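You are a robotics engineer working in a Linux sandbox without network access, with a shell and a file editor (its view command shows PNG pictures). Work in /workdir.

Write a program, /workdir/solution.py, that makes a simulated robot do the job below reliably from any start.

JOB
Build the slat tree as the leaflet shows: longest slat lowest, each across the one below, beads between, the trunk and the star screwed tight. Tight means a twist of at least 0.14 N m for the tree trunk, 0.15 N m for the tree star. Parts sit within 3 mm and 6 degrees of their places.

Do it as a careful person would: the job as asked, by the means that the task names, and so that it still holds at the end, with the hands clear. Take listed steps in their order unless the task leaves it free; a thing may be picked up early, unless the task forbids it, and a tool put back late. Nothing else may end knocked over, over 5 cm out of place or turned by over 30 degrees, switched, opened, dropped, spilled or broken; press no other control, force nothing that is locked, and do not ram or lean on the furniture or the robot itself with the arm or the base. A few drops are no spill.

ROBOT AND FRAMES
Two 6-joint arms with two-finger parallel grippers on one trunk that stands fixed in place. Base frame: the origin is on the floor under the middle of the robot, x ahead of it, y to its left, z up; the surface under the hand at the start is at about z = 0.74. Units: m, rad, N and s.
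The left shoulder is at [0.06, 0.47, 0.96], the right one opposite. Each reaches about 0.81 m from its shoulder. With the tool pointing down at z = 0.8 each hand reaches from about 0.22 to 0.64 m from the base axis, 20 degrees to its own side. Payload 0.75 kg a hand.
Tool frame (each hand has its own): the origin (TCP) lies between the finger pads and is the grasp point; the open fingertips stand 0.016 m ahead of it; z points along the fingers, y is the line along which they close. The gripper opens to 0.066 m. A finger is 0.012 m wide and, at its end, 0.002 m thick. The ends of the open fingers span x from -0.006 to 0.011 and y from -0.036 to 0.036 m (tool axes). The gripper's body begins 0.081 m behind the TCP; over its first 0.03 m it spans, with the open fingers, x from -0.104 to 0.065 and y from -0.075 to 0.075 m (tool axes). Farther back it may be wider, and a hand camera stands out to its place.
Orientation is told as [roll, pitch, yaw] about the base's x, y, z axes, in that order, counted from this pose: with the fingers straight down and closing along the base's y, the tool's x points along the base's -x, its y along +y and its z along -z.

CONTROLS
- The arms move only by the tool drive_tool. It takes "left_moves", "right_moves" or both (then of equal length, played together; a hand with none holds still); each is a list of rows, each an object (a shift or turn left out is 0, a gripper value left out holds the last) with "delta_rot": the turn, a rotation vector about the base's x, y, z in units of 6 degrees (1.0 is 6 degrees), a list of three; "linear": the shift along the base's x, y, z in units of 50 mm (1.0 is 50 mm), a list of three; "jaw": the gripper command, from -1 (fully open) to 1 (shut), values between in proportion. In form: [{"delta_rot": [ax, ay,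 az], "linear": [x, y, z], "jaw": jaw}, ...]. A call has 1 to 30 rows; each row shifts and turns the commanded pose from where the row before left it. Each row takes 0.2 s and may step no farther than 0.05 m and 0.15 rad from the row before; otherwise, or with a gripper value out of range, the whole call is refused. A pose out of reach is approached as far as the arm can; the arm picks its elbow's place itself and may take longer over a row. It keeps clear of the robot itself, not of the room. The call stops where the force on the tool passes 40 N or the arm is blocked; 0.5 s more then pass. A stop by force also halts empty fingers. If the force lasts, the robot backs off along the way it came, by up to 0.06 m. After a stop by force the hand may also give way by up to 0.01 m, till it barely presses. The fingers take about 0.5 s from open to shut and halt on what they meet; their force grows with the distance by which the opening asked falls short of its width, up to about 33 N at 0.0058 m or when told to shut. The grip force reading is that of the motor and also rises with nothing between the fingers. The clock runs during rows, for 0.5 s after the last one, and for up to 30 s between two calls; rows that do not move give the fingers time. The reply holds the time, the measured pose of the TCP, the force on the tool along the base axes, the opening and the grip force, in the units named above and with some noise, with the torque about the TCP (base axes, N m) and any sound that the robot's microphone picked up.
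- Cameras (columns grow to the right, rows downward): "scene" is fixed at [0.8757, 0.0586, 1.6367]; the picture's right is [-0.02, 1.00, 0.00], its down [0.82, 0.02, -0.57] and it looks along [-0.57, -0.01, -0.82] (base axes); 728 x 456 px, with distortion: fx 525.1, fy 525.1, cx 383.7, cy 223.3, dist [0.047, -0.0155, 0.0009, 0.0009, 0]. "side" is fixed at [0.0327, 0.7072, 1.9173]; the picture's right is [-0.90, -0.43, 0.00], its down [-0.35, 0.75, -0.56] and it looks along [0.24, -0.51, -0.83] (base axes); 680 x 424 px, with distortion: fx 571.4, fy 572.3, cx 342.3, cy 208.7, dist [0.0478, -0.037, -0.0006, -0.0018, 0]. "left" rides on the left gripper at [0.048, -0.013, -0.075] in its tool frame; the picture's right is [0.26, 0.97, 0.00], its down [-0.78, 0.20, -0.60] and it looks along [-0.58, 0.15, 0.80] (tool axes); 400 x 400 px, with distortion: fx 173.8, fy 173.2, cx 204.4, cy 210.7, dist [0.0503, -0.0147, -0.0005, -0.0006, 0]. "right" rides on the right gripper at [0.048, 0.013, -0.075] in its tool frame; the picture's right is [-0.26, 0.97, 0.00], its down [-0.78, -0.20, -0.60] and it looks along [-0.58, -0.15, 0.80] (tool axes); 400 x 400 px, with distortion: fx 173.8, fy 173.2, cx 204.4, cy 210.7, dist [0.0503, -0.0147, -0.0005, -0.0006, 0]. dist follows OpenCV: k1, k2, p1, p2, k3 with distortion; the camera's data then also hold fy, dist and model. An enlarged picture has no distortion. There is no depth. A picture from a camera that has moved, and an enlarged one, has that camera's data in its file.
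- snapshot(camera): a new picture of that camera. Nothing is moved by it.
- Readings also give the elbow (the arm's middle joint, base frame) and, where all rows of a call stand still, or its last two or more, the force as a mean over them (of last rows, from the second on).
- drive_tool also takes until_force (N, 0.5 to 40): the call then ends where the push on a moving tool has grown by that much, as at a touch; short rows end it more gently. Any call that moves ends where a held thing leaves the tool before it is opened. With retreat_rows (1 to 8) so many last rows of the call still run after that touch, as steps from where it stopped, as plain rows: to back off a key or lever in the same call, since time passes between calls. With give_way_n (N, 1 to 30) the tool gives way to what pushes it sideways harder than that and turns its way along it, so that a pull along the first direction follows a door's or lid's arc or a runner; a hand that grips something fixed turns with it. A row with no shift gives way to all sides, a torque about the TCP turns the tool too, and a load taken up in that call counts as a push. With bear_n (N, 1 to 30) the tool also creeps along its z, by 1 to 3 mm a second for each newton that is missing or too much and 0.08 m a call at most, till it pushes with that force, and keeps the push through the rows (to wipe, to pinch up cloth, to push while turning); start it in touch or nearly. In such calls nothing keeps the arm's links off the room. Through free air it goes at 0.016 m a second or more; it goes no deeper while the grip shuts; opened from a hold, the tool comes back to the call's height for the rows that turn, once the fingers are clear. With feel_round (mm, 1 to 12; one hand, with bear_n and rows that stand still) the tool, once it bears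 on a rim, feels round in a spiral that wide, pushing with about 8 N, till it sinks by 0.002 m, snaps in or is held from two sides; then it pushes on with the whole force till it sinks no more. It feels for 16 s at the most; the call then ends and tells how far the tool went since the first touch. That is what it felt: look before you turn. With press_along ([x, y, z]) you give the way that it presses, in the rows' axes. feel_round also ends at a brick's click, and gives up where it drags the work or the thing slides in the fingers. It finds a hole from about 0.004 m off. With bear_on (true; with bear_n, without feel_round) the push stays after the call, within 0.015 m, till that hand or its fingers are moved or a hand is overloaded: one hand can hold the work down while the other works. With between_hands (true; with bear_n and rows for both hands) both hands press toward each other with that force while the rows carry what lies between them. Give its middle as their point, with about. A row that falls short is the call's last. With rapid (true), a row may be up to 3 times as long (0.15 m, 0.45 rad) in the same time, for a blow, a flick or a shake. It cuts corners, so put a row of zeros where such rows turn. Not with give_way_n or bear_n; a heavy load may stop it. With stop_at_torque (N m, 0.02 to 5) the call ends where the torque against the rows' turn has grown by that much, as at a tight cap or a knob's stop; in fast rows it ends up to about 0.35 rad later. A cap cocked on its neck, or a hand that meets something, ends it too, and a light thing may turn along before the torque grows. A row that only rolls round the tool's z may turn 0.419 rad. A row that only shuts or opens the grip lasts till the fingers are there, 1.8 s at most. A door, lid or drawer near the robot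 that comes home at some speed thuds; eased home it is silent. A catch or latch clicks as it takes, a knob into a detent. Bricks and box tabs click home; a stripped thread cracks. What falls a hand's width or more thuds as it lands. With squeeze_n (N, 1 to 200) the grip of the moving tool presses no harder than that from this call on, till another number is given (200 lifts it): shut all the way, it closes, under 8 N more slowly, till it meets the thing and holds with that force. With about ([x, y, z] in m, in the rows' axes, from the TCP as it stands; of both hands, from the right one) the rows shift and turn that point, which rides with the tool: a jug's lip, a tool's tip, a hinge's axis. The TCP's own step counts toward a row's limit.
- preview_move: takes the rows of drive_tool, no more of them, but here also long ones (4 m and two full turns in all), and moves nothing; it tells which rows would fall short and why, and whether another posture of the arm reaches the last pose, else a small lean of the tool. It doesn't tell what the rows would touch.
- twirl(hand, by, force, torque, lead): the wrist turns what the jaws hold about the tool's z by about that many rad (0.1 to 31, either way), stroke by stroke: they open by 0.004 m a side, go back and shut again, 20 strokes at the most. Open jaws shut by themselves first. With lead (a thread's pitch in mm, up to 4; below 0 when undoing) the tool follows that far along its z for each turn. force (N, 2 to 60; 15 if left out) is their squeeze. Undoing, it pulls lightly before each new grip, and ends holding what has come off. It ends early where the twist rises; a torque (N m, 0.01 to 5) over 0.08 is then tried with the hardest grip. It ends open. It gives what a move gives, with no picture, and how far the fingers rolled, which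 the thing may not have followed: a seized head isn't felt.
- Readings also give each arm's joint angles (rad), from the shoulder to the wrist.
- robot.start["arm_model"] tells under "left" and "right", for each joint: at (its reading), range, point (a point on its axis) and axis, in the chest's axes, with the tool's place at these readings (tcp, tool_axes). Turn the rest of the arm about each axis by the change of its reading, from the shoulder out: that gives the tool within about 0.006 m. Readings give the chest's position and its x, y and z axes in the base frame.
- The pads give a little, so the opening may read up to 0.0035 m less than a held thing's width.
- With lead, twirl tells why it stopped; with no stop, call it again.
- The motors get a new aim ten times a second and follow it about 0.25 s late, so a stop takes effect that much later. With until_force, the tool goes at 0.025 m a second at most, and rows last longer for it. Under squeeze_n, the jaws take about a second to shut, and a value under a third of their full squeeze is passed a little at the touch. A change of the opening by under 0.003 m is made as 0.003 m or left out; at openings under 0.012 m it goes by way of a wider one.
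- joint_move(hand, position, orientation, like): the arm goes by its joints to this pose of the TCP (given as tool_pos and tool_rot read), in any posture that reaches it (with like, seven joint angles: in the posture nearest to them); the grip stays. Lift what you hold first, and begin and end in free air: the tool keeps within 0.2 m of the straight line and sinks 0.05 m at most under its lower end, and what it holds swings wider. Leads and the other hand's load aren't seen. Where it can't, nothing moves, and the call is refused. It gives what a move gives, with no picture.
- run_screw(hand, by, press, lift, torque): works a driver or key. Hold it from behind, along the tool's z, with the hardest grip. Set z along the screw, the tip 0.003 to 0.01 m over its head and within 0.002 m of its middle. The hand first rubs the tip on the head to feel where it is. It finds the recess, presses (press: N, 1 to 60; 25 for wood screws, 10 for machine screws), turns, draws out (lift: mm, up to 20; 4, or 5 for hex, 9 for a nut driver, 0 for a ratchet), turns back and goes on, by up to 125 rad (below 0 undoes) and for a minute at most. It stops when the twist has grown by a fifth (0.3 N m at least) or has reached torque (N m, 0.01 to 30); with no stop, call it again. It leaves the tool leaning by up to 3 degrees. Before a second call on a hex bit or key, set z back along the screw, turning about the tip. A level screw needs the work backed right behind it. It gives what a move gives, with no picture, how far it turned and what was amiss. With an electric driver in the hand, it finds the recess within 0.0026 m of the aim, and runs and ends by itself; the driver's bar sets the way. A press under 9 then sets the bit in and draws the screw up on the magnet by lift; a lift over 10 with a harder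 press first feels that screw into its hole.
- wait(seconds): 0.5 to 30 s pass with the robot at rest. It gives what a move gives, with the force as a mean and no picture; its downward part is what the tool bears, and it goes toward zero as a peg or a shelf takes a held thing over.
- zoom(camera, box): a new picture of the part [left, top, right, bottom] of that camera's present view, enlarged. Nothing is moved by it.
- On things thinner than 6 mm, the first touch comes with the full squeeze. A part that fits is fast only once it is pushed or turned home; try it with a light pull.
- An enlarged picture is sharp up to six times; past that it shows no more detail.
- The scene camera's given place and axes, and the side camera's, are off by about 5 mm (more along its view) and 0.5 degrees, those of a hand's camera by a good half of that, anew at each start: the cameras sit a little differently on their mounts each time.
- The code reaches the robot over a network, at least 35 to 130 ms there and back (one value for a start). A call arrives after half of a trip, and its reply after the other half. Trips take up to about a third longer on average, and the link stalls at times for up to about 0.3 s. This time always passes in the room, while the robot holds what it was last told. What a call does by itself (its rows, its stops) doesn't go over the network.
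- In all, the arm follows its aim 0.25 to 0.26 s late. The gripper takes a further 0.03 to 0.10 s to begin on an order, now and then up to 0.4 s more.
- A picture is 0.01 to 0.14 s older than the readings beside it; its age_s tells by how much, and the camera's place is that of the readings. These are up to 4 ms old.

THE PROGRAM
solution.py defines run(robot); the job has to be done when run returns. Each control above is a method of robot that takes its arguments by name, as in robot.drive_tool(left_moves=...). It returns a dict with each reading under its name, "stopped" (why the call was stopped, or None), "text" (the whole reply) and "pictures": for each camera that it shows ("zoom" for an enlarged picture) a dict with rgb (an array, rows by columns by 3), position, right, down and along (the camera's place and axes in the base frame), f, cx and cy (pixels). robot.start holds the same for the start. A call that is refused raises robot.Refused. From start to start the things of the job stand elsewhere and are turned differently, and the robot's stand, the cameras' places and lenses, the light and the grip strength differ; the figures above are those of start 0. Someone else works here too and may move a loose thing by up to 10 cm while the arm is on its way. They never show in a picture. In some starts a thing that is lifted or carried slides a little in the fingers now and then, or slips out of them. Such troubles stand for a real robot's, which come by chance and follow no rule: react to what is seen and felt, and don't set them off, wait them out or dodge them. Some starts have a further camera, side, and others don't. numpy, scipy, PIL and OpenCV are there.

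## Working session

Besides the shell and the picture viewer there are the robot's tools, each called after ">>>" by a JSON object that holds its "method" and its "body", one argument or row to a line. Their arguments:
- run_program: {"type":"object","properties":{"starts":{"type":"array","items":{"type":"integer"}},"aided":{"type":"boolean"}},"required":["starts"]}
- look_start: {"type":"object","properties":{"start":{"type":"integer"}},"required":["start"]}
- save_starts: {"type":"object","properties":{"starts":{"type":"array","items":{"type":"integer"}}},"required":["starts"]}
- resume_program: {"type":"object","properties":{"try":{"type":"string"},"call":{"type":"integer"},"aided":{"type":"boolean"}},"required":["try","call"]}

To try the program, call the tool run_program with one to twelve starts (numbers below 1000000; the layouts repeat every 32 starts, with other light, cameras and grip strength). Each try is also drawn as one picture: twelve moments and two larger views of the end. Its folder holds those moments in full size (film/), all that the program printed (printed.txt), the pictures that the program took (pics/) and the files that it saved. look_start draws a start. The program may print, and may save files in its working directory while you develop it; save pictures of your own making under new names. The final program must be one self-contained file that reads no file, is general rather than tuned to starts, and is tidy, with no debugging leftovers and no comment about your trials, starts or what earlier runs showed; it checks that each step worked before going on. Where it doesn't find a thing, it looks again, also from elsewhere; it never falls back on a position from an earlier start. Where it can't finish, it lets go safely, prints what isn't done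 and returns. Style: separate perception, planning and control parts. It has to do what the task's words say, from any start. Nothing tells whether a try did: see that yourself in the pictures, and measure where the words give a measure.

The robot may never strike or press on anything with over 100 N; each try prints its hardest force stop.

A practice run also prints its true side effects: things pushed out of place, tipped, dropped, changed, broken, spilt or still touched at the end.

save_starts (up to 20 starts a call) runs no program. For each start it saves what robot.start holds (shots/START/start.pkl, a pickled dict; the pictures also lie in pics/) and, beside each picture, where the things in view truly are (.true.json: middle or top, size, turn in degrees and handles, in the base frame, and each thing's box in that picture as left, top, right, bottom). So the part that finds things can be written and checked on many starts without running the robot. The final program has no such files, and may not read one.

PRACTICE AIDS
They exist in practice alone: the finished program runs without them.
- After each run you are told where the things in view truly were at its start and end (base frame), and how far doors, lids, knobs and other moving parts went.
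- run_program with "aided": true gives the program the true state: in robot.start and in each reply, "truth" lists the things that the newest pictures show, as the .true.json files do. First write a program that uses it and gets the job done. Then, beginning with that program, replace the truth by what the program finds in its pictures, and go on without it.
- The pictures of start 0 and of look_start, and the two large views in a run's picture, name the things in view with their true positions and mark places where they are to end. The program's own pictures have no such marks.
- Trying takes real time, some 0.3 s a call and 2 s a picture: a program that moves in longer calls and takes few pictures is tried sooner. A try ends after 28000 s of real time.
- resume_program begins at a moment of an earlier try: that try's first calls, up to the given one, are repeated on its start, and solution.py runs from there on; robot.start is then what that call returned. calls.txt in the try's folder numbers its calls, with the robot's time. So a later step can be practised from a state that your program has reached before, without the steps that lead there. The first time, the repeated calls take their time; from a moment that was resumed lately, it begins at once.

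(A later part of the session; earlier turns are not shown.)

```bash
cd /workdir; cat src/60_job*
```

```text
# ======================================================================================
# The job
# ======================================================================================

LAYERS = [layer for length in SLAT_LENGTHS for layer in (('slat', length), ('bead', 0))][:-1]
SQUARE = 2.5 * DEG


class Job:
    def __init__(self, robot):
        self.robot, self.world = robot, Filter()
        self.hands = self.world.hands = [Hand(robot, self.world, name) for name in ('left', 'right')]
        self.left, self.right = self.hands
        self.scene = Scene(robot, self.world)
        self.planner = Planner(self.scene)
        self.skills = Skills(self.scene, self.planner)
        self.base = self.trunk = self.star = self.stance = None
        self.stack = []

    def run(self):
        steps = [('look round', self.survey), ('set the base within reach', self.place_base),
                 ('put the trunk on the base', self.set_trunk), ('screw the trunk tight', self.screw_trunk)]
        steps += [(f'thread part {k + 1} of the stack', lambda k=k: self.add_layer(k)) for k in range(len(LAYERS))]
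        steps += [('put the star on', self.set_star), ('screw the star tight', self.screw_star),
                  ('check the tree', self.check_tree)]
        for k, (name, step) in enumerate(steps):
            if not self.persist(name, step):
                print('Not done:', '; '.join(name for name, _ in steps[k:]))
                break
        else:
            print('The tree is built.')
        self.persist('clear the hands', self.clear_hands)

    def persist(self, name, step):
        for attempt in range(6):
            try:
                if attempt:
                    self.look_again()
                step()
                return True
            except (Setback, self.robot.Refused) as setback:
                print(f'To {name}: {setback}')
        return False

    # Looking

    def park(self):
        for hand in self.hands:
            hand.leave()
        for hand in sorted(self.hands, key=lambda hand: bool(hand.load())):
            if not hand.load():
                self.skills.travel(hand, self.planner.parking(hand))

    def look_from_afar(self):
        views = {name: self.scene.snapshot(name) for name in self.scene.fixed}
        for view in views.values():
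            self.scene.take_stock(view)
        for point in ((0.38, -0.17), (0.38, 0.17), (0.55, -0.1), (0.55, 0.2)):
            view = self.scene.close_up('scene', np.r_[point, TABLE_Z], 0.19)
            if view:
                self.scene.take_stock(view)
        self.scene.note_clutter(views['scene'])

    def look_from(self, hand, pose):
        q = hand.joints_for(pose)
        if strain(q) < np.inf and Space(self.scene, Body.of(hand), travelling=True).gaps(q).min() > 10 * MM:
            self.skills.travel(hand, pose)
            self.scene.take_stock(self.scene.snapshot(hand.name))

    def survey(self):
        for name in self.scene.fixed:
            self.scene.take_stock(self.scene.view(name, self.robot.start['pictures'][name]))
        self.park()
        self.look_from_afar()
        for hand in self.hands:
            hand.grip(FULL_GAP)
            for pose in self.planner.viewpoints(hand):
                self.look_from(hand, pose)
            self.park()

    def locate_tree(self):
        """Makes sure of the place and heading of what has been built so far."""
        self.world.loosen(self.base, spread(1, 3))
        views = [self.scene.close_up(name, self.trunk.above(0.08), 0.19) for name in self.scene.fixed]
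        views, tree = [view for view in views if view], self.world.family(self.base)
        if not any(self.scene.bears_out(self.world.update(view, tree)) for view in views):
            if not any(self.scene.relocate(view, self.base, 0.12) for view in views):
                raise Setback('the tree is not to be seen')

    def look_again(self):
        self.park()
        if self.trunk:
            self.locate_tree()
        self.look_from_afar()

    def find(self, kind, length=0):
        """The part of a kind that a hand holds, else the one that lies nearest to the work."""
        def candidates():
            held = [hand.load() for hand in self.hands if hand.load() and hand.load().kind == kind]
            loose = [thing for thing in self.scene.loose(kind, length) if thing.credit > 0]
            spot = self.planner.work_spot
            return held or sorted(loose, key=lambda thing: (
                len(thing.witnesses) < 2, norm(thing.place()[:2] - spot) if kind == 'bead' else 0))

        if not candidates():
            self.look_again()
        for hand in self.hands:
            for pose in self.planner.viewpoints(hand):
                if not candidates() and not hand.load():
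                    self.look_from(hand, pose)
        if not candidates():
            raise Setback(f'no {kind} is to be seen')
        return candidates()[0]

    # Fetching

    def fetch(self, thing, target, hands):
        """Ends with the thing in a hand that can bring it to the target, if need be by way of the table."""
        for _ in range(3):
            if thing.parent is None:
                grasp = self.planner.grasp_for(thing, target, hands)
                if grasp is None:
                    raise Setback(f'the {thing.kind} is out of reach')
                self.skills.make_way(Body(grasp.hand, grasp.opening), grasp.approach(), np.r_[self.planner.work_spot, TABLE_Z])
                self.skills.pick(grasp)
            hand = next(hand for hand in self.hands if hand.load() is thing)
            if not target or (hand in hands and self.planner.lowering(hand, thing, thing.local, target)[0] < np.inf):
                return hand
            self.put_aside(hand, target, hands)
        raise Setback(f'no grasp of the {thing.kind} serves')

    def put_aside(self, hand, target=None, hands=()):
        place = self.planner.resting_place(hand, hand.load(), target, hands)
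        if place is None:
            raise Setback(f'there is no place to lay the {hand.load().kind} down')
        self.skills.set_down(hand, place)

    def hold_base(self, hand, stance=None):
        """Has a hand press on the base, in a given stance or in the best one."""
        if hand.way_out and stance in (None, self.stance):
            return
        hand.leave()
        stances = [stance] if stance else [(hand, *option[1:]) for option in self.planner.presses(hand, self.base)]
        if not stances:
            raise Setback('there is no room to hold the base')
        self.stance = stances[0]
        self.skills.hold_down(hand, self.base, *self.stance[1:])

    def tip(self):
        return self.trunk.above(TRUNK_HEIGHT)

    # The leaflet's steps

    def place_base(self):
        for hand in self.hands:
            if hand.load() and hand.load().kind != 'base':
                self.put_aside(hand)
        base = self.find('base')
        if base.parent is None:
            self.planner.choose_work_spot(base)
        spot = np.r_[self.planner.work_spot, TABLE_Z]
        if base.parent is None:
            for thing in self.planner.in_the_way():
                self.put_aside(self.fetch(thing, None, self.hands))
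        if base.parent or norm(base.place() - spot) > 3 * MM:
            target = Target(spot.copy)
            self.skills.set_down(self.fetch(base, target, self.hands), target)
        self.base = base

    def collar_plan(self):
        """A stance in which one hand holds the base, and the other hand's stroke on the collar."""
        stances = [(hand, *option[1:]) for hand in self.hands for option in self.planner.presses(hand, self.base)[:16:2]]
        for hand, yaw, lean in [self.stance] + stances:
            rivals = Body(hand, PRESS_GAP).balls(hand.joints_for(press_pose(self.base, yaw, lean)))
            stroke = self.planner.collar_stroke(hand.other(), self.base, self.trunk, rivals)
            if stroke:
                return (hand, yaw, lean), stroke
        raise Setback("there is no room to reach the trunk's collar")

    def set_on(self, part, pin, height):
        """Lets a threaded part down on its pin. Held from above, it gets a first turn and stays in the fingers."""
        target = Target(lambda: pin.above(height), spared=self.world.family(self.base), upright=part.kind == 'star', screwed=True)
        hand = self.fetch(part, target, [self.right])
        if pin is self.base:
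            self.hold_base(self.left)
        self.skills.thread(hand, target, self.base, 2.5 * MM)
        self.hold_base(self.left)
        from_above = slant(part.local) < 8 * DEG
        self.world.reset(part, frame((0, 0, part.place()[2] - pin.place()[2]), turn_z(heading(part.pose()) - heading(pin.pose()))),
                         pin, ON_PIN)
        hand.way_out = [shifted(hand.pose(), 55 * MM * UP)]
        if from_above:
            self.skills.stroke(hand, part, 2.5)
        else:
            hand.leave()
        return part

    def take_hold(self, grasp, period):
        """Has the fingers shut on a part that is to be turned, with the wrist wound back."""
        self.hold_base(self.left)
        if grasp.hand.way_out:
            grasp.hand.opening = grasp.opening
            self.skills.regrip(grasp, self.base, period)
        else:
            self.skills.approach(grasp)
            if not grasp.hand.holds(grasp.width):
                raise Setback(f'the fingers missed the {grasp.thing.kind}')

    def set_trunk(self):
        self.trunk = self.set_on(self.find('trunk'), self.base, STUD_TOP)

    def screw_trunk(self):
        trunk, hand = self.trunk, self.right
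        grasp = Grasp(hand, trunk, hand.azimuth(trunk.place()) + 2.5 - heading(trunk.pose()), 0)
        for _ in range(10):
            if trunk.local[2, 3] < BASE_HEIGHT + 1 * MM:
                break
            self.take_hold(grasp, 5.1)
            grasp.opening = 18 * MM
            if self.skills.stroke(hand, trunk, 2.55):
                break
        hand.leave()
        stance, stroke = self.collar_plan()
        holder = stance[0]
        holder.other().leave()
        self.hold_base(holder, stance)
        if not any(self.skills.wrench(holder.other(), self.base, *stroke) > 0.18 for _ in range(4)):
            raise Setback('the trunk is not tight yet')
        holder.leave()

    def slat_yaw(self, k):
        return heading(self.stack[0].pose()) + k // 2 * np.pi / 2

    def add_layer(self, k):
        kind, length = LAYERS[k]
        if len(self.stack) == k:
            seat = self.stack[-1].local[2, 3] + HOLDS[self.stack[-1].kind][3] if self.stack else COLLAR_HEIGHT
            part = self.find(kind, length)
            if k == 0:
                yaws = self.planner.first_heading(self.left, self.base, part, self.tip()) + ANY_YAW[::6]
            else:
                yaws = self.slat_yaw(k) + ANY_YAW[::12] if kind == 'slat' else ANY_YAW
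            target = Target(self.tip, yaws, TRUNK_HEIGHT - seat, self.world.family(self.base))
            hand = self.fetch(part, target, self.hands)
            self.skills.thread(hand, target, self.base, 5 * MM)
            self.world.reset(part, frame((0, 0, seat), turn_z(heading(part.pose()) - heading(self.trunk.pose()))), self.trunk, ON_PIN)
            hand.leave()
            self.world.loosen(self.base, spread(0.7))
            slacks = {part: spread(0, 15, 2), self.base: NUDGED}
            seen = self.scene.measure(self.scene.snapshot(hand.name), slacks)
            seen |= self.scene.watch(hand.other().name, part.place(), max(0.6 * length, 40 * MM), slacks)
            if part not in seen:
                self.world.forget(part)
                raise Setback(f'the {kind} is not in its place')
            self.stack.append(part)
        if kind == 'slat' and k:
            self.square(k)

    def square(self, k):
        """Sets a slat across the one below by shutting the fingers on it."""
        slat = self.stack[k]
        for _ in range(5):
            error = wrap(self.slat_yaw(k) - heading(slat.pose()), np.pi)
            if abs(error) < SQUARE:
                return
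            grasp = self.planner.squaring(slat, np.clip(error, -10 * DEG, 10 * DEG), self.world.family(self.base))
            if grasp is None:
                break
            self.skills.make_way(Body(grasp.hand, grasp.opening), grasp.approach(), self.tip())
            self.skills.approach(grasp)
            if grasp.hand.holds(grasp.width):
                slat.local = slat.local @ frame(axes=turn_z(wrap(heading(grasp.hand.pose()) - heading(slat.pose()), np.pi)))
            grasp.hand.leave()
            self.world.loosen(slat, spread(0.3, 3))
            self.sight_tree(grasp.hand)
        raise Setback('a slat is not square to the one below')

    def sight_tree(self, hand):
        self.world.loosen(self.base, spread(0.7))
        self.skills.sight(hand, self.base, lambda: self.trunk.above(0.1), 0.11)

    def set_star(self):
        self.star = self.set_on(self.find('star'), self.trunk, TRUNK_HEIGHT)

    def screw_star(self):
        star, hand = self.star, self.right
        grasp = min((Grasp(hand, star, yaw, 0) for yaw in (0, np.pi)), key=lambda grasp: abs(hand.joints_for(grasp.pose())[5] + 1.2))
        grasp.opening, grasp.hover = FULL_GAP, 52 * MM
        for _ in range(24):
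            self.take_hold(grasp, np.pi)
            if self.skills.stroke(hand, star, 2.4):
                self.park()
                return
        raise Setback('the star does not come tight')

    def check_tree(self):
        self.locate_tree()
        for slat in self.stack[::2]:
            self.world.loosen(slat, spread(0.2, 5))
        seen = set()
        for name in self.scene.fixed:
            seen |= self.scene.watch(name, self.trunk.above(0.1), 0.13, {})
        if not seen.issuperset(self.stack[::2]):
            raise Setback('not all slats are to be seen in their places')
        for k in range(2, len(LAYERS), 2):
            self.square(k)

    def clear_hands(self):
        for hand in self.hands:
            hand.leave()
            if hand.load():
                self.put_aside(hand)
        self.park()


def run(robot):
    Job(robot).run()
```

```bash
cd /workdir; cat src/10_geometry* src/20_shapes* 
```

```text
"""Builds the slat tree: trunk on the base, six crossed slats with beads between, star on top.

Parts of this file:
  geometry    rigid motions and the arms' kinematics
  shapes      models of the kit's parts and of the hands
  perception  one filter that fits those models to pictures; it also calibrates arms and cameras
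  planning    clearances, grasps, places and paths
  control     moving and gripping with a soft, sticky arm
  job         the leaflet's steps, each with its check
"""
import cv2
import numpy as np
from scipy.sparse.csgraph import dijkstra
from scipy.spatial import ConvexHull
from scipy.spatial.distance import cdist
from scipy.spatial.transform import Rotation

# ======================================================================================
# Geometry
# ======================================================================================

MM = 0.001
DEG = np.pi / 180
UP = np.array([0.0, 0.0, 1.0])
POINTING_DOWN = np.diag([-1.0, 1.0, -1.0])


def norm(v):
    return float(np.linalg.norm(v))


def unit(v):
    return np.asarray(v, float) / max(norm(v), 1e-12)


def wrap(angle, period=2 * np.pi):
    return (angle + period / 2) % period - period / 2


def turn(vector):
    return Rotation.from_rotvec(vector).as_matrix()


def turn_vector(matrix):
    return Rotation.from_matrix(matrix).as_rotvec()


def turn_x(a):
    return np.array([[1, 0, 0], [0, np.cos(a), -np.sin(a)], [0, np.sin(a), np.cos(a)]])


def turn_y(a):
    return np.array([[np.cos(a), 0, np.sin(a)], [0, 1, 0], [-np.sin(a), 0, np.cos(a)]])


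def turn_z(a):
    return np.array([[np.cos(a), -np.sin(a), 0], [np.sin(a), np.cos(a), 0], [0, 0, 1]])


def frame(place=(0, 0, 0), axes=None):
    pose = np.eye(4)
    pose[:3, 3] = place
    if axes is not None:
        pose[:3, :3] = axes
    return pose


def inverse(pose):
    return frame(-pose[:3, :3].T @ pose[:3, 3], pose[:3, :3].T)


def carry(pose, points):
    return np.asarray(points, float) @ pose[:3, :3].T + pose[:3, 3]


def shifted(pose, shift):
    return frame(pose[:3, 3] + shift, pose[:3, :3])


def heading(pose):
    """Direction of the pose's x axis seen from above."""
    return float(np.arctan2(pose[1, 0], pose[0, 0]))


def slant(pose):
    """Angle between the pose's z axis and the vertical."""
    return float(np.arccos(min(1.0, abs(pose[2, 2]))))


def adjoint(pose):
    """Takes a twist (shift, turn) in the pose's own axes to one about the base's origin."""
    axes = pose[:3, :3]
    return np.block([[axes, np.cross(pose[:3, 3], axes.T).T], [np.zeros((3, 3)), axes]])


def tool_axes(yaw, lean):
    """Tool axes whose fingers point down and, by the lean, forward along the yaw."""
    return turn_z(yaw) @ turn_y(-lean) @ POINTING_DOWN


class Chain:
    """One arm as azimuth, shoulder, elbow, forearm roll, wrist pitch and wrist roll."""

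    TO_TOOL = np.array([[0.0, 0, 1], [0, 1, 0], [-1, 0, 0]])

    def __init__(self, model, chest):
        points = carry(chest, model['point'])
        self.shoulder = points[1]
        self.upper = norm(points[3] - points[1])
        self.fore = norm(points[5] - points[3])
        self.hand = norm(carry(chest, model['tcp']) - points[5])

    def links(self, q):
        """Places of the elbow and the wrist, the six joint axes and the tool's pose."""
        a = turn_z(q[0]) @ turn_y(q[1])
        b = a @ turn_y(q[2])
        c = b @ turn_x(q[3]) @ turn_y(q[4])
        elbow = self.shoulder + self.upper * a[:, 0]
        wrist = elbow + self.fore * b[:, 0]
        axes = np.array([UP, a[:, 1], a[:, 1], b[:, 0], c[:, 1], c[:, 0]])
        return elbow, wrist, axes, frame(wrist + self.hand * c[:, 0], c @ turn_x(q[5]) @ self.TO_TOOL)

    def pose(self, q):
        return self.links(q)[3]

    def twists(self, q):
        elbow, wrist, axes, _ = self.links(q)
        points = np.array([self.shoulder, self.shoulder, elbow, wrist, wrist, wrist])
        return np.vstack([np.cross(points, axes).T, axes.T])

    def wrist(self, pose):
        return pose[:3, 3] - self.hand * pose[:3, 2]

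    def stretch(self, pose):
        return norm(self.wrist(pose) - self.shoulder)

    def joints(self, pose):
        d = self.wrist(pose) - self.shoulder
        span, a, b = norm(d), self.upper, self.fore
        azimuth = np.arctan2(d[1], d[0])
        rise = np.arctan2(d[2], np.hypot(d[0], d[1])) + np.arccos(min(1, (a * a + span ** 2 - b * b) / (2 * a * span)))
        bend = np.pi - np.arccos(max(-1, (a * a + b * b - span ** 2) / (2 * a * b)))
        m = (turn_z(azimuth) @ turn_y(bend - rise)).T @ pose[:3, :3] @ self.TO_TOOL.T
        return np.array([azimuth, -rise, bend, np.arctan2(m[1, 0], -m[2, 0]),
                         np.arccos(np.clip(m[0, 0], -1, 1)), np.arctan2(m[0, 1], m[0, 2])])


# ======================================================================================
# Shapes. A part's origin is the middle of its underside, with z along its hole.
# ======================================================================================

TABLE_Z = 0.74
BASE_RADIUS, BASE_HEIGHT, STUD_TOP = 47 * MM, 24.3 * MM, 36.4 * MM
COLLAR_RADIUS, COLLAR_HEIGHT, ROD_RADIUS, TRUNK_HEIGHT = 13 * MM, 34 * MM, 3 * MM, 186 * MM
SLAT_LENGTHS = [190 * MM, 165 * MM, 140 * MM, 115 * MM, 90 * MM, 65 * MM]
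SLAT_WIDTH, SLAT_HEIGHT, HOLE_RADIUS = 23.6 * MM, 10.8 * MM, 3.5 * MM
BEAD_RADIUS, BEAD_HEIGHT = 10.3 * MM, 14.8 * MM
STAR_HEIGHT, STAR_RADIUS, STAR_THICKNESS = 67 * MM, 28 * MM, 11.3 * MM
TRUNK_SEAT, STAR_SEAT = 5 * MM, 8 * MM      # floors of the holder's two pockets
POCKET_OFFSET = 40 * MM
FINGERTIP = 16 * MM                         # ahead of the TCP
FULL_GAP = 66 * MM


class Solid:
    """A convex piece of a thing. Its outline is looked for in pictures unless paint is None."""

    def __init__(self, points, paint, coarse=None):
        self.points, self.paint = np.asarray(points, float), paint
        self.coarse = self.points if coarse is None else coarse
        self.planes = np.unique(ConvexHull(self.coarse).equations.round(6), axis=0)
        self.middle = (self.coarse.min(0) + self.coarse.max(0)) / 2
        self.radius = np.linalg.norm(self.coarse - self.middle, axis=1).max()
        self.girth = np.ptp(self.coarse, axis=0).min()


class Rim:
    """A circular edge within a thing's outline, seen only from the side that it faces."""

    def __init__(self, radius, z, paint, facing=1):
        self.points, self.paint, self.facing = rings([(radius, z)], 48), paint, facing
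        self.middle, self.radius, self.girth = np.array([0, 0, z]), radius, 2 * radius


def rings(profile, count):
    a = np.arange(count) * 2 * np.pi / count
    return np.concatenate([np.c_[r * np.cos(a), r * np.sin(a), np.full(count, z)] for r, z in profile])


def lathe(profile_mm, paint):
    profile = np.array(profile_mm) * MM
    return Solid(rings(profile, 48), paint, rings(profile, 12))


def box(low_mm, high_mm, paint=None):
    ends = np.array([low_mm, high_mm]) * MM
    return Solid([[x, y, z] for x in ends[:, 0] for y in ends[:, 1] for z in ends[:, 2]], paint)


def hole_rims(height):
    return [Rim(HOLE_RADIUS, height - 0.7 * MM, 'hole'), Rim(HOLE_RADIUS, 0.7 * MM, 'hole', -1)]


def slat_shape(length):
    layers = []
    for z, inset in ((0, 0.6 * MM), (0.6 * MM, 0), (SLAT_HEIGHT - 0.6 * MM, 0), (SLAT_HEIGHT, 0.6 * MM)):
        end, side = length / 2 - 0.3 * MM - 1.41 * inset, SLAT_WIDTH / 2 - inset
        neck = end - 0.92 * side
        layers.append([(x, y, z) for x, y in ((end, 0), (neck, side), (-neck, side), (-end, 0), (-neck, -side), (neck, -side))])
    return [Solid(np.concatenate(layers), 'green')] + hole_rims(SLAT_HEIGHT)


def bead_shape():
    return [lathe([(8.6, 0), (10, 2.2), (10.3, 4.2), (10.3, 10.6), (10, 12.6), (8.6, 14.8)], 'red')] + hole_rims(BEAD_HEIGHT)


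def base_shape():
    return [lathe([(47, 0), (45, 22), (43.1, 24.3)], 'stone'), Rim(43.1 * MM, BASE_HEIGHT, 'stone'),
            lathe([(3.85, 24.3), (3.85, 35.4), (2.85, 36.4)], 'yellow')]


def trunk_shape():
    return [lathe([(12, 0), (12.9, 1), (12.9, 33), (12, 34)], 'brown'),
            lathe([(2.8, 34), (2.8, 185), (1.9, 186)], 'yellow')]


def star_shape():
    middle = np.array([0, STAR_HEIGHT - STAR_RADIUS])
    pieces = [lathe([(11, 0), (11, 11), (8.5, 18), (5, 25)], 'yellow')]
    for k in range(5):
        corners = [middle + r * np.array([np.sin(a), np.cos(a)]) for r, a in
                   ((0, 0), (0.48 * STAR_RADIUS, (72 * k - 36) * DEG), (STAR_RADIUS, 72 * k * DEG),
                    (0.48 * STAR_RADIUS, (72 * k + 36) * DEG))]
        pieces.append(Solid([[x, s * STAR_THICKNESS / 2, z] for x, z in corners for s in (-1, 1)], 'yellow'))
    return pieces


def holder_shape():
    return [box((-74.9, -30, 0), (74.9, 30, 15.3), 'wood')]


def finger_shape(side):
    """A finger in tool axes, with its pad on the plane y = 0, from sections (half width, y, y, z)."""
    sections = [(7, 0, 2, 16), (12, 0, 9, -10), (19, 5, 17, -38), (29, 7, 27, -52), (27, 7, 27, -81)]
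    corners = MM * np.array([[(s * x, side * y, z) for s in (-1, 1) for y in (inner, outer)] for x, inner, outer, z in sections])
    return [Solid(corners[:3].reshape(-1, 3), None), Solid(corners[2:].reshape(-1, 3), None)]


# Balls (x, y, z, radius) in tool axes: the finger rail, the wrist, the bracket and the camera.
PALM_BALLS = MM * np.array(
    [(x, y, -96, 17) for x in (-15, 15) for y in (-60, -36, -12, 12, 36, 60)]
    + [(0, 0, z, 32) for z in (-125, -150, -175, -200)]
    + [(-45, 0, -125, 20), (-80, -10, -110, 25), (-80, 10, -110, 25), (53, -13, -80, 13), (53, 13, -80, 13)], float)

# Balls that fill a finger, from its tip on, with its pad on the plane y = 0.
FINGER_BALLS = MM * np.array([(side * x, y, z, radius) for x, y, z, radius in (
    (4, 1, 13, 3), (5, 2, 5, 4), (7, 4, -7, 5), (9, 7, -21, 7), (11, 11, -37, 9), (17, 17, -55, 13), (17, 17, -72, 13))
    for side in (-1, 1)], float)


def balls_of(kind, length):
    """Balls that roughly fill a part, the one at its middle first."""
    if kind == 'slat':
        ends = length / 2 / MM - 11
        return MM * np.array([(x, 0, 5, 12) for x in np.r_[0, np.linspace(-ends, ends, 8)]])
    if kind == 'holder':
        return MM * np.array([(x, 0, 0, 33) for x in (0, -55, -28, 28, 55)], float)
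    if kind == 'base':
        return np.c_[np.vstack([(0, 0, 12 * MM), rings([(33 * MM, 12 * MM)], 10)]), np.full(11, 16 * MM)]
    return MM * np.array({'bead': [(0, 0, 7, 11)], 'star': [(0, 0, 39, 28), (0, 0, 7, 12)],
                          'trunk': [(0, 0, z, 15 if z < 34 else 7) for z in (90, 10, 24, 45, 60, 75, 105, 120, 150, 180)]}[kind], float)


def carry_balls(pose, balls):
    return np.c_[carry(pose, balls[:, :3]), balls[:, 3]]
```

```bash
cd /workdir; cat src/30_estimate* src/34_hand*
```

```text
# ======================================================================================
# Perception, 1: frames whose poses are estimated, and pictures
# ======================================================================================


class Node:
    """A rigid frame. Its error is a twist in its own axes, held in the filter's columns."""

    def __init__(self, columns, local, parent=None):
        self.columns, self.local, self.parent = columns, local, parent

    def pose(self):
        return self.local if self.parent is None else self.parent.pose() @ self.local

    def place(self):
        return self.pose()[:3, 3].copy()

    def twists(self, size):
        """How the frame moves with each of the filter's errors."""
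        result = np.zeros((6, size)) if self.parent is None else self.parent.twists(size)
        if self.columns is not None:
            result[:, self.columns] = adjoint(self.pose())
        return result

    def value(self):
        return self.local

    def assign(self, value, error):
        self.local = value @ frame(error[:3], turn(error[3:]))


class ArmNode(Node):
    """The tool's true pose: the joints as read, plus their offsets and their sag under gravity."""

    SPREAD = np.r_[np.array([1.5, 2, 2.5, 3, 3, 4]) * DEG, np.array([1, 1, 0.5]) * DEG, [1 * MM] * 3]

    def __init__(self, columns, chain):
        super().__init__(columns, np.zeros(len(self.SPREAD)))
        self.chain, self.read, self.cache = chain, None, (None, None)

    @staticmethod
    def influence(q):
        result = np.hstack([np.eye(6), np.zeros((6, 3))])
        forearm = np.cos(q[1] + q[2])
        tool = forearm * np.cos(q[4]) - np.sin(q[1] + q[2]) * np.sin(q[4]) * np.cos(q[3])
        result[1, 6] = 0.7 * np.cos(q[1]) + 0.5 * forearm + 0.1 * tool - 0.8
        result[2, 7] = forearm + 0.2 * tool - 0.9
        result[4, 8] = tool
        return result

    def true_pose(self, q):
        return shifted(self.chain.pose(q + self.influence(q) @ self.local[:9]), self.local[9:])

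    def joints_for(self, pose):
        """The readings at which the tool truly has this pose."""
        q = self.chain.joints(shifted(pose, -self.local[9:]))
        return q - self.influence(q - self.local[:6]) @ self.local[:9]

    def pose(self):
        key = self.read.tobytes() + self.local.tobytes()
        if key != self.cache[0]:
            self.cache = key, self.true_pose(self.read)
        return self.cache[1]

    def twists(self, size):
        result, influence = np.zeros((6, size)), self.influence(self.read)
        joints = self.chain.twists(self.read + influence @ self.local[:9])
        result[:, self.columns] = np.hstack([joints @ influence, np.eye(6)[:, :3]])
        return result

    def assign(self, value, error):
        self.local = value + error


class Thing(Node):
    def __init__(self, kind, shape, columns, local, parent=None, length=0.0):
        super().__init__(columns, local, parent)
        self.kind, self.shape, self.length = kind, shape, length
        self.solids = [piece for piece in shape if isinstance(piece, Solid)]
        self.credit, self.witnesses = 1, set()      # how often, and by which cameras, it was confirmed

    def balls(self):
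        return carry_balls(self.pose(), balls_of(self.kind, self.length))

    def above(self, height):
        """The point on its axis at a height over its underside."""
        return carry(self.pose(), (0, 0, height))


def sample(image, pixels):
    """Bilinear samples of an image at an array of (column, row)."""
    flat = np.ascontiguousarray(pixels, np.float32).reshape(-1, 2)
    rows = -(-max(len(flat), 1) // 1000)
    padded = np.zeros((rows * 1000, 2), np.float32)
    padded[:len(flat)] = flat
    values = cv2.remap(image, padded.reshape(rows, 1000, 2), None, cv2.INTER_LINEAR, borderMode=cv2.BORDER_REPLICATE)
    return values.reshape((-1,) + image.shape[2:])[:len(flat)].reshape(pixels.shape[:-1] + image.shape[2:])


def given_pose(picture):
    left, _, right = np.linalg.svd(np.array([picture['right'], picture['down'], picture['along']], float).T)
    return frame(picture['position'], left @ right)


def white_of(rgb):
    """A camera's colour cast, from the bright and nearly grey pixels."""
    pixels = rgb[::2, ::2].reshape(-1, 3).astype(float)
    grey = pixels[(pixels.max(1) > 110) & (pixels.max(1) < 250) & (pixels.min(1) > 0.75 * pixels.max(1))]
    if len(grey) < 300:
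        return np.array([1.05, 1.0, 0.92])
    white = np.median(grey, axis=0)
    return white / white[1]


class Lens:
    def __init__(self, picture):
        self.focal = np.array([picture['f'], picture.get('fy') or picture['f']], float)
        self.centre = np.array([picture['cx'], picture['cy']], float)
        self.distortion = picture.get('dist')
        self.size = np.array(picture['rgb'].shape[1::-1])

    def pixels(self, points):
        """Pixels of points that are given in the camera's axes."""
        depth = np.maximum(points[..., 2], 1e-3)
        x, y = points[..., 0] / depth, points[..., 1] / depth
        if self.distortion is not None:
            k1, k2, p1, p2, k3 = self.distortion
            r2 = np.minimum(x * x + y * y, 3.0)
            gain = 1 + k1 * r2 + k2 * r2 ** 2 + k3 * r2 ** 3
            x, y = x * gain + 2 * p1 * x * y + p2 * (r2 + 2 * x * x), y * gain + p1 * (r2 + 2 * y * y) + 2 * p2 * x * y
        return np.clip(np.stack([x, y], -1) * self.focal + self.centre, -2e4, 2e4)

    def rays(self, pixels):
        pixels = np.asarray(pixels, float)
        rays = np.concatenate([(pixels - self.centre) / self.focal, np.ones(pixels.shape[:-1] + (1,))], -1)
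        for _ in range(5):
            rays[..., :2] += (pixels - self.pixels(rays)) / self.focal
        return rays

    def shows(self, pixels, border=0):
        return ((pixels >= border) & (pixels <= self.size - 1 - border)).all(-1)


class Camera(Node):
    def __init__(self, name, columns, local, parent, picture):
        super().__init__(columns, local, parent)
        self.name, self.given, self.lens, self.white = name, local, Lens(picture), white_of(picture['rgb'])


class View:
    """A picture, with maps that are about 1 where it has a paint's colour and 0 where it is grey."""

    TINTS = ('green', 'red', 'yellow', 'wood')

    def __init__(self, camera, picture):
        self.camera, self.lens = camera, Lens(picture)
        self.rgb = (picture['rgb'] / camera.white).astype(np.float32)
        clipped = np.clip((picture['rgb'].min(-1, keepdims=True) - 225.0) / 25, 0, 1).astype(np.float32)
        self.rgb += clipped * (self.rgb[..., 1:2] - self.rgb)
        self.smooth = cv2.GaussianBlur(self.rgb, (0, 0), 0.7)
        red, green, blue = np.moveaxis(np.log(self.smooth + 6), -1, 0)
        a, b = red - green, green - blue
        yellow = np.minimum(np.minimum((b - a) / 0.33, b / 0.6), (a + 0.08) / 0.2)
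        self.maps = {'green': np.minimum(-a / 0.28, (b + 0.08) / 0.3), 'red': (a - np.abs(b)) / 0.6, 'yellow': yellow,
                     'wood': np.minimum(np.minimum(a / 0.22, b / 0.27), np.minimum(1.5 - 5 * (b - a), 1.0 - 10 * (a - b))),
                     'stone': np.minimum(1.3 - 6 * np.hypot(a, b), (green - 3.3) / 0.8)}
        self.maps['brown'] = np.minimum(np.minimum(a / 0.35, b / 0.25), 2 - 3.5 * (a - b))
        self.maps = {paint: np.clip(values, 0, 1) for paint, values in self.maps.items()}

    def pixels(self, points):
        return self.lens.pixels(carry(inverse(self.camera.pose()), points))

    def slopes(self, points):
        """Pixels per metre, as an array of points by 2 by 3."""
        steps = self.pixels(points[:, None] + 1e-5 * np.vstack([np.eye(3), np.zeros(3)]))
        return ((steps[:, :3] - steps[:, 3:]) / 1e-5).transpose(0, 2, 1)

    def on_level(self, pixels, z):
        """Where the rays through pixels meet a height; far away for those that never do."""
        pose = self.camera.pose()
        rays = self.lens.rays(pixels) @ pose[:3, :3].T
        return pose[:3, 3] + rays * ((z - pose[2, 3]) / np.minimum(rays[..., 2], -1e-3))[..., None]

    def paint(self, name, pixels):
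        return sample(self.maps[name], pixels)

    def find_edges(self, paint, pixels, normals, reach):
        """For outline points: how far along its normal the picture has each edge, and whether it has one."""
        steps = np.arange(-np.ceil(reach.max()) - 3, np.ceil(reach.max()) + 3.1, 0.5)
        lines = pixels[:, None] + normals[:, None] * steps[None, :, None]
        rows, inner = np.arange(len(pixels)), np.arange(6, len(steps) - 7)
        nearness = np.where(np.abs(steps[inner]) <= reach[:, None], np.exp(-(steps[inner] / reach[:, None]) ** 2), 0)
        if paint in self.TINTS:
            painted = self.paint(paint, lines)
            painted = painted > np.clip(0.55 * painted.max(1, keepdims=True), 0.22, 0.5)      # glare pales a paint
            score = nearness * (painted[:, inner] & ~painted[:, inner + 1] & ~painted[:, inner + 4])
            best = inner[score.argmax(1)]
            colours = sample(self.rgb, lines[rows[:, None], best[:, None] + np.arange(-6, 7)])
            # Only the hue that the ground lacks is measured, so shadows beside the edge have no say.
            ground = colours[:, 10:].mean(1) + 1
            hue = colours[:, :4].mean(1) + 1
            hue -= ground * ((hue * ground).sum(1) / (ground ** 2).sum(1))[:, None]
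            tint = np.einsum('nsc,nc->ns', colours, hue / (np.linalg.norm(hue, axis=1)[:, None] + 1e-6))
            peak = tint[:, :7].argmax(1)
            inside, outside = tint[rows, peak], tint[:, 10:].mean(1)
            cover = np.clip((tint - outside[:, None]) / np.maximum(inside - outside, 1)[:, None], 0, 1)
            cover[np.arange(13) < peak[:, None]] = 1
            offset = steps[best - 6] + 0.5 * (cover.sum(1) - 0.5)
            found = (score.max(1) > 0) & (inside - outside > 4)
        else:
            colours = sample(self.smooth, lines)
            change = colours[:, 2:] - colours[:, :-2]
            level = colours[:, 1:-1].mean(-1) + 25
            strength = (change.mean(-1) if paint == 'hole' else np.linalg.norm(change, axis=-1) / 1.7) / level
            here, before, after = strength[:, inner - 1], strength[:, inner - 2], strength[:, inner]
            good = (here >= before) & (here > after) & (here > (0.012 if paint == 'stone' else 0.03))
            if paint in self.maps:
                good &= self.paint(paint, lines[:, inner - 4]) > 0.5
            score = nearness * good * np.sqrt(np.maximum(here, 0))
            k = score.argmax(1)
            here, before, after = here[rows, k], before[rows, k], after[rows, k]
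            offset = steps[inner[k]] + 0.25 * (after - before) / np.maximum(2 * here - before - after, 1e-9)
            found = score.max(1) > 0
        return offset, found & self.lens.shows(pixels + normals * offset[:, None], 3)


def outline(view, thing, piece, count=90):
    """Points on a piece's outline (in the thing's axes) and their outward normals in the picture."""
    nothing = np.zeros((0, 3)), np.zeros((0, 2))
    to_camera = inverse(view.camera.pose()) @ thing.pose()
    points, seen = piece.points, carry(to_camera, piece.points)
    if seen[:, 2].max() < 0.02:
        return nothing
    if isinstance(piece, Rim):
        eye = inverse(to_camera)[:3, 3] - piece.middle
        if piece.facing * eye[2] < 0.4 * norm(eye) or piece.radius * view.lens.focal[0] < 5 * norm(eye):
            return nothing
    if seen[:, 2].min() < 0.015:
        front = seen[:, 2] >= 0.015
        a, b = np.meshgrid(np.flatnonzero(front), np.flatnonzero(~front))
        share = ((seen[a, 2] - 0.015) / (seen[a, 2] - seen[b, 2]))[..., None]
        points = np.vstack([points[front], (points[a] * (1 - share) + points[b] * share).reshape(-1, 3)])
        seen = carry(to_camera, points)
    flat = seen[:, :2] / seen[:, 2:] * view.lens.focal + view.lens.centre
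    if (flat.max(0) < 0).any() or (flat.min(0) > view.lens.size).any():
        return nothing
    a = cv2.convexHull(flat.astype(np.float32), returnPoints=False)[:, 0]
    b = np.roll(a, -1)
    sides = flat[b] - flat[a]
    lengths = np.linalg.norm(sides, axis=1) + 1e-9
    ends = np.r_[0, np.cumsum(lengths)]
    along = np.arange(1.0, ends[-1], max(2.0, ends[-1] / 3000))
    k = np.searchsorted(ends, along) - 1
    share = (along - ends[k]) / lengths[k]
    share = (share * seen[a[k], 2] / (share * seen[a[k], 2] + (1 - share) * seen[b[k], 2]))[:, None]
    samples = points[a[k]] * (1 - share) + points[b[k]] * share
    normals = np.c_[sides[k, 1], -sides[k, 0]] / lengths[k, None]
    normals *= np.sign(((flat[a[k]] - flat[a].mean(0)) * normals).sum(1))[:, None]
    keep = np.flatnonzero(view.lens.shows(view.lens.pixels(carry(to_camera, samples)), 4))
    keep = keep[::max(1, len(keep) // count)]
    return samples[keep], normals[keep]


def ray_spans(eye, points, pose, solid, margin):
    """Where the rays from the eye (0) through the points (1) enter and leave a slightly grown solid."""
    back = inverse(pose)
    start = carry(back, eye)
    rates = (carry(back, points) - start) @ solid.planes[:, :3].T
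    room = margin - (solid.planes[:, :3] @ start + solid.planes[:, 3])
    crossing = room / np.where(np.abs(rates) < 1e-12, 1e-12, rates)
    return np.where(rates < 0, crossing, -np.inf).max(1), np.where(rates >= 0, crossing, np.inf).min(1)


def ray_gaps(eye, points, middles):
    """For each ray and each of some places: how near it passes, and where along it."""
    rays, towards = points - eye, middles - eye
    along = np.maximum(rays @ towards.T / (rays ** 2).sum(1)[:, None], 0)
    squares = (towards ** 2).sum(1) - along ** 2 * (rays ** 2).sum(1)[:, None]
    return np.sqrt(np.maximum(squares, 0)), along


class HandModel:
    """What is known of one hand: the arm's errors, the tool, its camera and its fingers."""

    PLAY = spread(0.5, 0.15, 0.5, 0.15)     # what the arm's model leaves unexplained

    def __init__(self, world, name, start):
        chest = frame(start['chest position'], np.array(start['chest axes'], float).T)
        model = start['arm_model'][name]
        self.world, self.name, self.gap = world, name, FULL_GAP
        self.side = 1 if name == 'left' else -1
        self.chain = Chain(model, chest)
        self.arm = world.enter(ArmNode(world.allot(ArmNode.SPREAD), self.chain))
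        self.tool = world.enter(Node(world.allot(self.PLAY), np.eye(4), self.arm))
        self.fingers = [Thing('finger', finger_shape(side), None, np.eye(4), self.tool) for side in (-1, 1)]
        self.reading = None
        self.take_reply(start)
        picture = start['pictures'][name]
        mount = inverse(self.reading) @ given_pose(picture)
        self.camera = world.enter(Camera(name, world.allot(spread(2.5, 0.4, 3.5, 0.4)), mount, self.tool, picture))

    def take_reply(self, reply):
        axes = Rotation.from_euler('xyz', reply[self.name + '_tool_rot']).as_matrix() @ POINTING_DOWN
        self.take_reading(frame(reply[self.name + '_tool_pos'], axes))
        self.gap = reply[self.name + '_finger_gap']
        for side, finger in zip((-1, 1), self.fingers):
            finger.local = frame((0, side * self.gap / 2, 0))

    def take_reading(self, reading):
        """The farther the tool has gone, the less is left of what was learnt about its play."""
        if self.reading is not None:
            step = inverse(self.reading) @ reading
            way = max(0.0, norm(step[:3, 3]) + 0.15 * norm(turn_vector(step[:3, :3])) - 0.7 * MM)
            kept, columns = np.exp(-way / 0.12), self.tool.columns
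            play = self.tool.local
            self.tool.local = frame(kept * play[:3, 3], turn(kept * turn_vector(play[:3, :3])))
            self.world.covariance[columns] *= kept
            self.world.covariance[:, columns] *= kept
            self.world.loosen(self.tool, self.PLAY * np.sqrt(1 - kept ** 2))
        self.reading, self.arm.read = reading, self.chain.joints(reading)

    def body_balls(self, q):
        """Balls (x, y, z, radius) that fill the arm and the hand without its fingers."""
        elbow, wrist, _, _ = self.chain.links(q)
        share = np.linspace(0, 1, 7)[:, None]
        links = np.vstack([self.chain.shoulder + share * (elbow - self.chain.shoulder), elbow + share * (wrist - elbow)])
        return np.vstack([np.c_[links, np.full(len(links), 45 * MM)], carry_balls(self.arm.true_pose(q), PALM_BALLS)])

    def pose(self):
        return self.tool.pose()

    def joints_for(self, pose):
        return self.arm.joints_for(pose @ inverse(self.tool.local))

    def azimuth(self, point):
        return float(np.arctan2(point[1] - self.chain.shoulder[1], point[0] - self.chain.shoulder[0]))

    def distance(self, point):
        return norm((point - self.chain.shoulder)[:2])

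    def load(self):
        return next((thing for thing in self.world.things if thing.parent is self.tool), None)

    def other(self):
        return next(hand for hand in self.world.hands if hand is not self)
```

```bash
cd /workdir; cat src/32_filter*
```

```text
# ======================================================================================
# Perception, 2: the filter
# ======================================================================================


def spread(flat=0.0, yaw=0.0, rise=0.0, tilt=0.0):
    """Standard deviations of a twist; flat and rise in mm, yaw and tilt in degrees."""
    return np.array([flat * MM, flat * MM, rise * MM, tilt * DEG, tilt * DEG, yaw * DEG])


class Trace:
    """The visible part of one piece's outline in one view, and where the picture has it."""

    def __init__(self, thing, piece, points, normals):
        self.thing, self.piece, self.points, self.normals = thing, piece, points, normals
        self.targets = self.found = self.reach = None

    def linearise(self, view, camera_twists):
        """Pixels of the points, and how they move along their normals with the filter's errors."""
        points = carry(self.thing.pose(), self.points)
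        slopes = np.einsum('ni,nij->nj', self.normals, view.slopes(points))
        twists = self.thing.twists(camera_twists.shape[1]) - camera_twists
        return view.pixels(points), np.c_[slopes, np.cross(points, slopes)], twists

    def scale(self, view):
        """Pixels per metre."""
        return view.lens.focal[0] / norm(carry(self.thing.pose(), self.points.mean(0)) - view.camera.place())

    def noise(self, view):
        """An edge's error in pixels: the picture's own, and the model's tenth of a millimetre."""
        faint = 1.0 if self.piece.paint in ('green', 'red', 'yellow') else 2.0
        return faint * np.hypot(0.35, 0.1 * MM * self.scale(view))

    def misses(self, view):
        return ((view.pixels(carry(self.thing.pose(), self.points)) - self.targets) * self.normals).sum(1)


class Sighting:
    """How much of a thing's outline a view should show, and which share of that it does."""

    def __init__(self, points=0, matched=0):
        self.points, self.share = points, matched / max(points, 1)
        self.seen = points >= 8 and self.share >= 0.6
        self.missing = points >= 8 and not self.seen


class Filter:
    """An iterated Kalman filter over the poses of all frames, measured by outline edges."""

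    def __init__(self):
        self.nodes, self.things, self.hands = [], [], []
        self.covariance = np.zeros((0, 0))
        self.random = np.random.default_rng(0)

    def allot(self, deviations):
        size = len(self.covariance)
        self.covariance = np.pad(self.covariance, (0, len(deviations)))
        columns = np.arange(size, size + len(deviations))
        self.covariance[columns, columns] = np.square(deviations)
        return columns

    def enter(self, node):
        self.nodes.append(node)
        if isinstance(node, Thing):
            self.things.append(node)
        return node

    def forget(self, thing):
        self.nodes.remove(thing)
        self.things.remove(thing)
        first, count = thing.columns[0], len(thing.columns)
        self.covariance = np.delete(np.delete(self.covariance, thing.columns, 0), thing.columns, 1)
        for node in self.nodes:
            if node.columns[0] > first:
                node.columns = node.columns - count

    def family(self, thing):
        """A thing and all that rides on it."""
        return [thing] + [member for child in self.things if child.parent is thing for member in self.family(child)]

    def loosen(self, node, deviations):
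        self.covariance[node.columns, node.columns] += np.square(deviations)

    def reset(self, node, local, parent, deviations):
        """Puts a frame somewhere anew, with no memory of what was known about it."""
        node.local, node.parent = local, parent
        self.covariance[node.columns] = 0
        self.covariance[:, node.columns] = 0
        self.loosen(node, deviations)

    def attach(self, thing, parent, deviations):
        """Lets a thing ride with another frame from now on, keeping what is known of its pose."""
        size, pose = len(self.covariance), thing.pose()
        twists = thing.twists(size) - (0 if parent is None else parent.twists(size))
        change = np.eye(size)
        change[thing.columns] = adjoint(inverse(pose)) @ twists
        self.covariance = change @ self.covariance @ change.T
        thing.local, thing.parent = (pose if parent is None else inverse(parent.pose()) @ pose), parent
        self.loosen(thing, deviations)

    def sight(self, thing, camera, deviations):
        """Takes a thing's place as read off a picture, so that it shares that camera's errors."""
        size, pose = len(self.covariance), thing.pose()
        ray, twists = pose[:3, 3] - camera.place(), camera.twists(size)
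        moves = twists[:3] + np.cross(twists[3:].T, pose[:3, 3]).T
        moves -= np.outer(ray / ray[2], moves[2])
        change = np.eye(size)
        change[thing.columns] = np.vstack([pose[:3, :3].T @ moves, np.outer(pose[2, :3], twists[5])])
        self.covariance = change @ self.covariance @ change.T
        self.loosen(thing, deviations)

    def doubt(self, node, other, point):
        """Covariance of the shift of one frame against another at a point."""
        size = len(self.covariance)
        twists = node.twists(size) - (0 if other is None else other.twists(size))
        moves = twists[:3] + np.cross(twists[3:].T, point).T
        return moves @ self.covariance @ moves.T

    def apply(self, values, error):
        for node, value in zip(self.nodes, values):
            node.assign(value, error[node.columns])

    def hidden(self, view, points, paints, owners):
        """Which points lie behind something, or before their own colour. Owners are (thing, piece) and rows."""
        eye, result = view.camera.place(), np.zeros(len(points), bool)
        for thing in self.things + [finger for hand in self.hands for finger in hand.fingers]:
            pose, margin = thing.pose(), (1.5 if thing.kind == 'finger' else 0.7) * MM
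            gaps = ray_gaps(eye, points, carry(pose, [solid.middle for solid in thing.solids]))[0]
            for solid, gap in zip(thing.solids, gaps.T):
                near = (gap < solid.radius + 2 * margin) & ~result
                for owner, piece, rows in owners:
                    if owner is thing and (piece is solid or not isinstance(piece, Solid)):
                        near[rows] = False
                rows = np.flatnonzero(near)
                if len(rows):
                    enters, leaves = ray_spans(eye, points[rows], pose, solid, margin)
                    behind = (paints[rows] == solid.paint) & (solid.paint != 'stone')
                    result[rows[(enters < leaves) & (leaves > 0) & ((enters < 1) | behind)]] = True
        return result | self.behind_arms(view.camera, points)

    def behind_arms(self, camera, points):
        result = np.zeros(len(points), bool)
        for hand in self.hands:
            if camera.parent is not hand.tool:
                balls = hand.body_balls(hand.arm.read)
                gaps, along = ray_gaps(camera.place(), points, balls[:, :3])
                result |= ((gaps < balls[:, 3]) & (along < 1)).any(1)
        return result

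    def shows(self, view, thing, points, paint=''):
        """Which of some points on or beside a thing are open to view."""
        hidden = self.hidden(view, points, np.full(len(points), paint), [(thing, None, slice(None))])
        return view.lens.shows(view.pixels(points), 2) & ~hidden

    def traces(self, view, things):
        """The parts of the things' outlines that a view should show."""
        traces = [Trace(thing, piece, *outline(view, thing, piece))
                  for thing in things for piece in thing.shape if piece.paint]
        traces = [trace for trace in traces if len(trace.points)]
        if not traces:
            return []
        ends = np.cumsum([len(trace.points) for trace in traces])
        owners = [(trace.thing, trace.piece, slice(end - len(trace.points), end)) for trace, end in zip(traces, ends)]
        points = np.concatenate([carry(trace.thing.pose(), trace.points) for trace in traces])
        paints = np.concatenate([np.full(len(trace.points), trace.piece.paint) for trace in traces])
        keep = ~self.hidden(view, points, paints, owners)
        for trace, (_, _, rows) in zip(traces, owners):
            trace.points, trace.normals = trace.points[keep[rows]], trace.normals[keep[rows]]
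        return [trace for trace in traces if len(trace.points) >= 3]

    def search(self, view, things):
        """The error, among many likely ones, that lays the outlines best on the picture's colours."""
        size = len(self.covariance)
        traces = [trace for trace in self.traces(view, things) if trace.piece.paint in View.TINTS]
        if not traces:
            return np.zeros(size)
        camera_twists, probes = view.camera.twists(size), []
        for trace in traces:
            every = max(1, len(trace.points) // 14)
            points = carry(trace.thing.pose(), trace.points[::every])
            slopes = view.slopes(points)
            moves = np.concatenate([slopes, np.cross(points[:, None], slopes)], -1)
            pixels = view.pixels(points)
            probes.append((trace, pixels, trace.normals[::every], moves, trace.thing.twists(size) - camera_twists))
        values, vectors = np.linalg.eigh(self.covariance)
        root = vectors * np.sqrt(np.maximum(values, 0))
        modes = np.concatenate([(moves @ (twists @ root)).reshape(-1, size) for *_, moves, twists in probes])
        _, sizes, directions = np.linalg.svd(modes, full_matrices=False)
        sizes = sizes / np.sqrt(len(modes) / 2)
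        count = min(int((sizes > 1.0).sum()), 8)
        if count == 0 or sizes[0] < 2:
            return np.zeros(size)
        basis, best, width = root @ directions[:count].T, np.zeros(count), 1.3
        for _ in range(4):
            blur = float(np.clip(0.2 * width * sizes[0], 1.0, 12.0))
            maps = {paint: cv2.GaussianBlur(view.maps[paint], (0, 0), blur) for paint in {t.piece.paint for t in traces}}
            tries = best + width * self.random.standard_normal((900, count))
            tries[0], tries[1] = best, 0
            score = -0.1 * (tries ** 2).sum(1)
            for trace, pixels, normals, moves, twists in probes:
                moved = pixels + np.einsum('nij,sj->sni', moves @ (twists @ basis), tries)
                image = maps[trace.piece.paint]
                contrast = sample(image, moved - blur * normals) - sample(image, moved + 1.5 * blur * normals)
                score += contrast.sum(1)
            best, width = tries[score.argmax()], 0.45 * width
        return basis @ best

    def fit(self, view, things, start):
        """Moves the estimate to the picture's edges. Gives the new covariance and the sightings."""
        size, values = len(self.covariance), [node.value() for node in self.nodes]
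        error, covariance = start, self.covariance
        for step in range(6):
            self.apply(values, error)
            traces, camera_twists = self.traces(view, things), view.camera.twists(size)
            for trace in traces:
                pixels, rows, twists = trace.linearise(view, camera_twists)
                deviation = np.sqrt(np.maximum(((rows @ (twists @ covariance @ twists.T)) * rows).sum(1), 0))
                trace.reach = np.clip(2.5 * deviation + max(2.0, 5 - step), 0, 10 + view.lens.focal[0] / 40)
                offset, trace.found = view.find_edges(trace.piece.paint, pixels, trace.normals, trace.reach)
                trace.targets = pixels + trace.normals * offset[:, None]
            for _ in range(2):
                information, pull = self.normal_equations(view, traces, max(0.0, 1 - step / 4))
                covariance = np.linalg.solve(np.eye(size) + self.covariance @ information, self.covariance)
                error = covariance @ (information @ error - pull)
                self.apply(values, error)
        counts = {thing: np.zeros(2) for thing in things}
        for trace in traces:
            if trace.piece.paint != 'hole':
                matched = trace.found & (np.abs(trace.misses(view)) < 1.2 + 1.2 * trace.noise(view))
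                too_thin = trace.piece.girth < min(8 * MM, 4.5 / trace.scale(view))      # so its colour may not show
                counts[trace.thing] += matched.sum() + (~matched).sum() * (0.25 if too_thin else 1), matched.sum()
        return (covariance + covariance.T) / 2, {thing: Sighting(*count) for thing, count in counts.items()}

    def normal_equations(self, view, traces, caution):
        size = len(self.covariance)
        information, pull, camera_twists = np.zeros((size, size)), np.zeros(size), view.camera.twists(size)
        for trace in traces:
            if trace.found.sum() < 3:
                continue
            pixels, rows, twists = trace.linearise(view, camera_twists)
            misses = ((pixels - trace.targets) * trace.normals).sum(1)
            noise = trace.noise(view)
            scale = 1.5 * noise + caution * 0.5 * trace.reach
            weights = trace.found / (1 + (misses / scale) ** 2) ** 2 / (noise + caution * 0.25 * trace.reach) ** 2
            weights *= min(0.5, 20 / len(weights))
            # An outline may also look evenly too thick or too thin; that is estimated and dropped.
            total, leverage = weights.sum() + 1 / noise ** 2, weights @ rows
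            information += twists.T @ (rows.T @ (rows * weights[:, None]) - np.outer(leverage, leverage) / total) @ twists
            pull += twists.T @ (rows.T @ (weights * misses) - leverage * (weights @ misses) / total)
        return information, pull

    def trial(self, view, thing):
        """How well a thing could be fitted to a view, and its pose then. Changes nothing."""
        values, still = [node.value() for node in self.nodes], np.zeros(len(self.covariance))
        sighting, local = self.fit(view, [thing], still)[1][thing], thing.local
        self.apply(values, still)
        return sighting, local

    def update(self, view, things):
        """Takes in a view. Things that it doesn't show where they should be have no say."""
        values, still = [node.value() for node in self.nodes], np.zeros(len(self.covariance))
        sightings, things = {}, list(things)
        while things:
            covariance, found = self.fit(view, things, self.search(view, things))
            sightings.update(found)
            doubtful = [thing for thing in things if found[thing].points and found[thing].share < 0.6]
            if not doubtful:
                self.covariance = covariance
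                break
            self.apply(values, still)
            worst = min(found[thing].share for thing in doubtful)
            things = [thing for thing in things if thing not in doubtful or found[thing].share > max(0.4, worst)]
        return sightings
```

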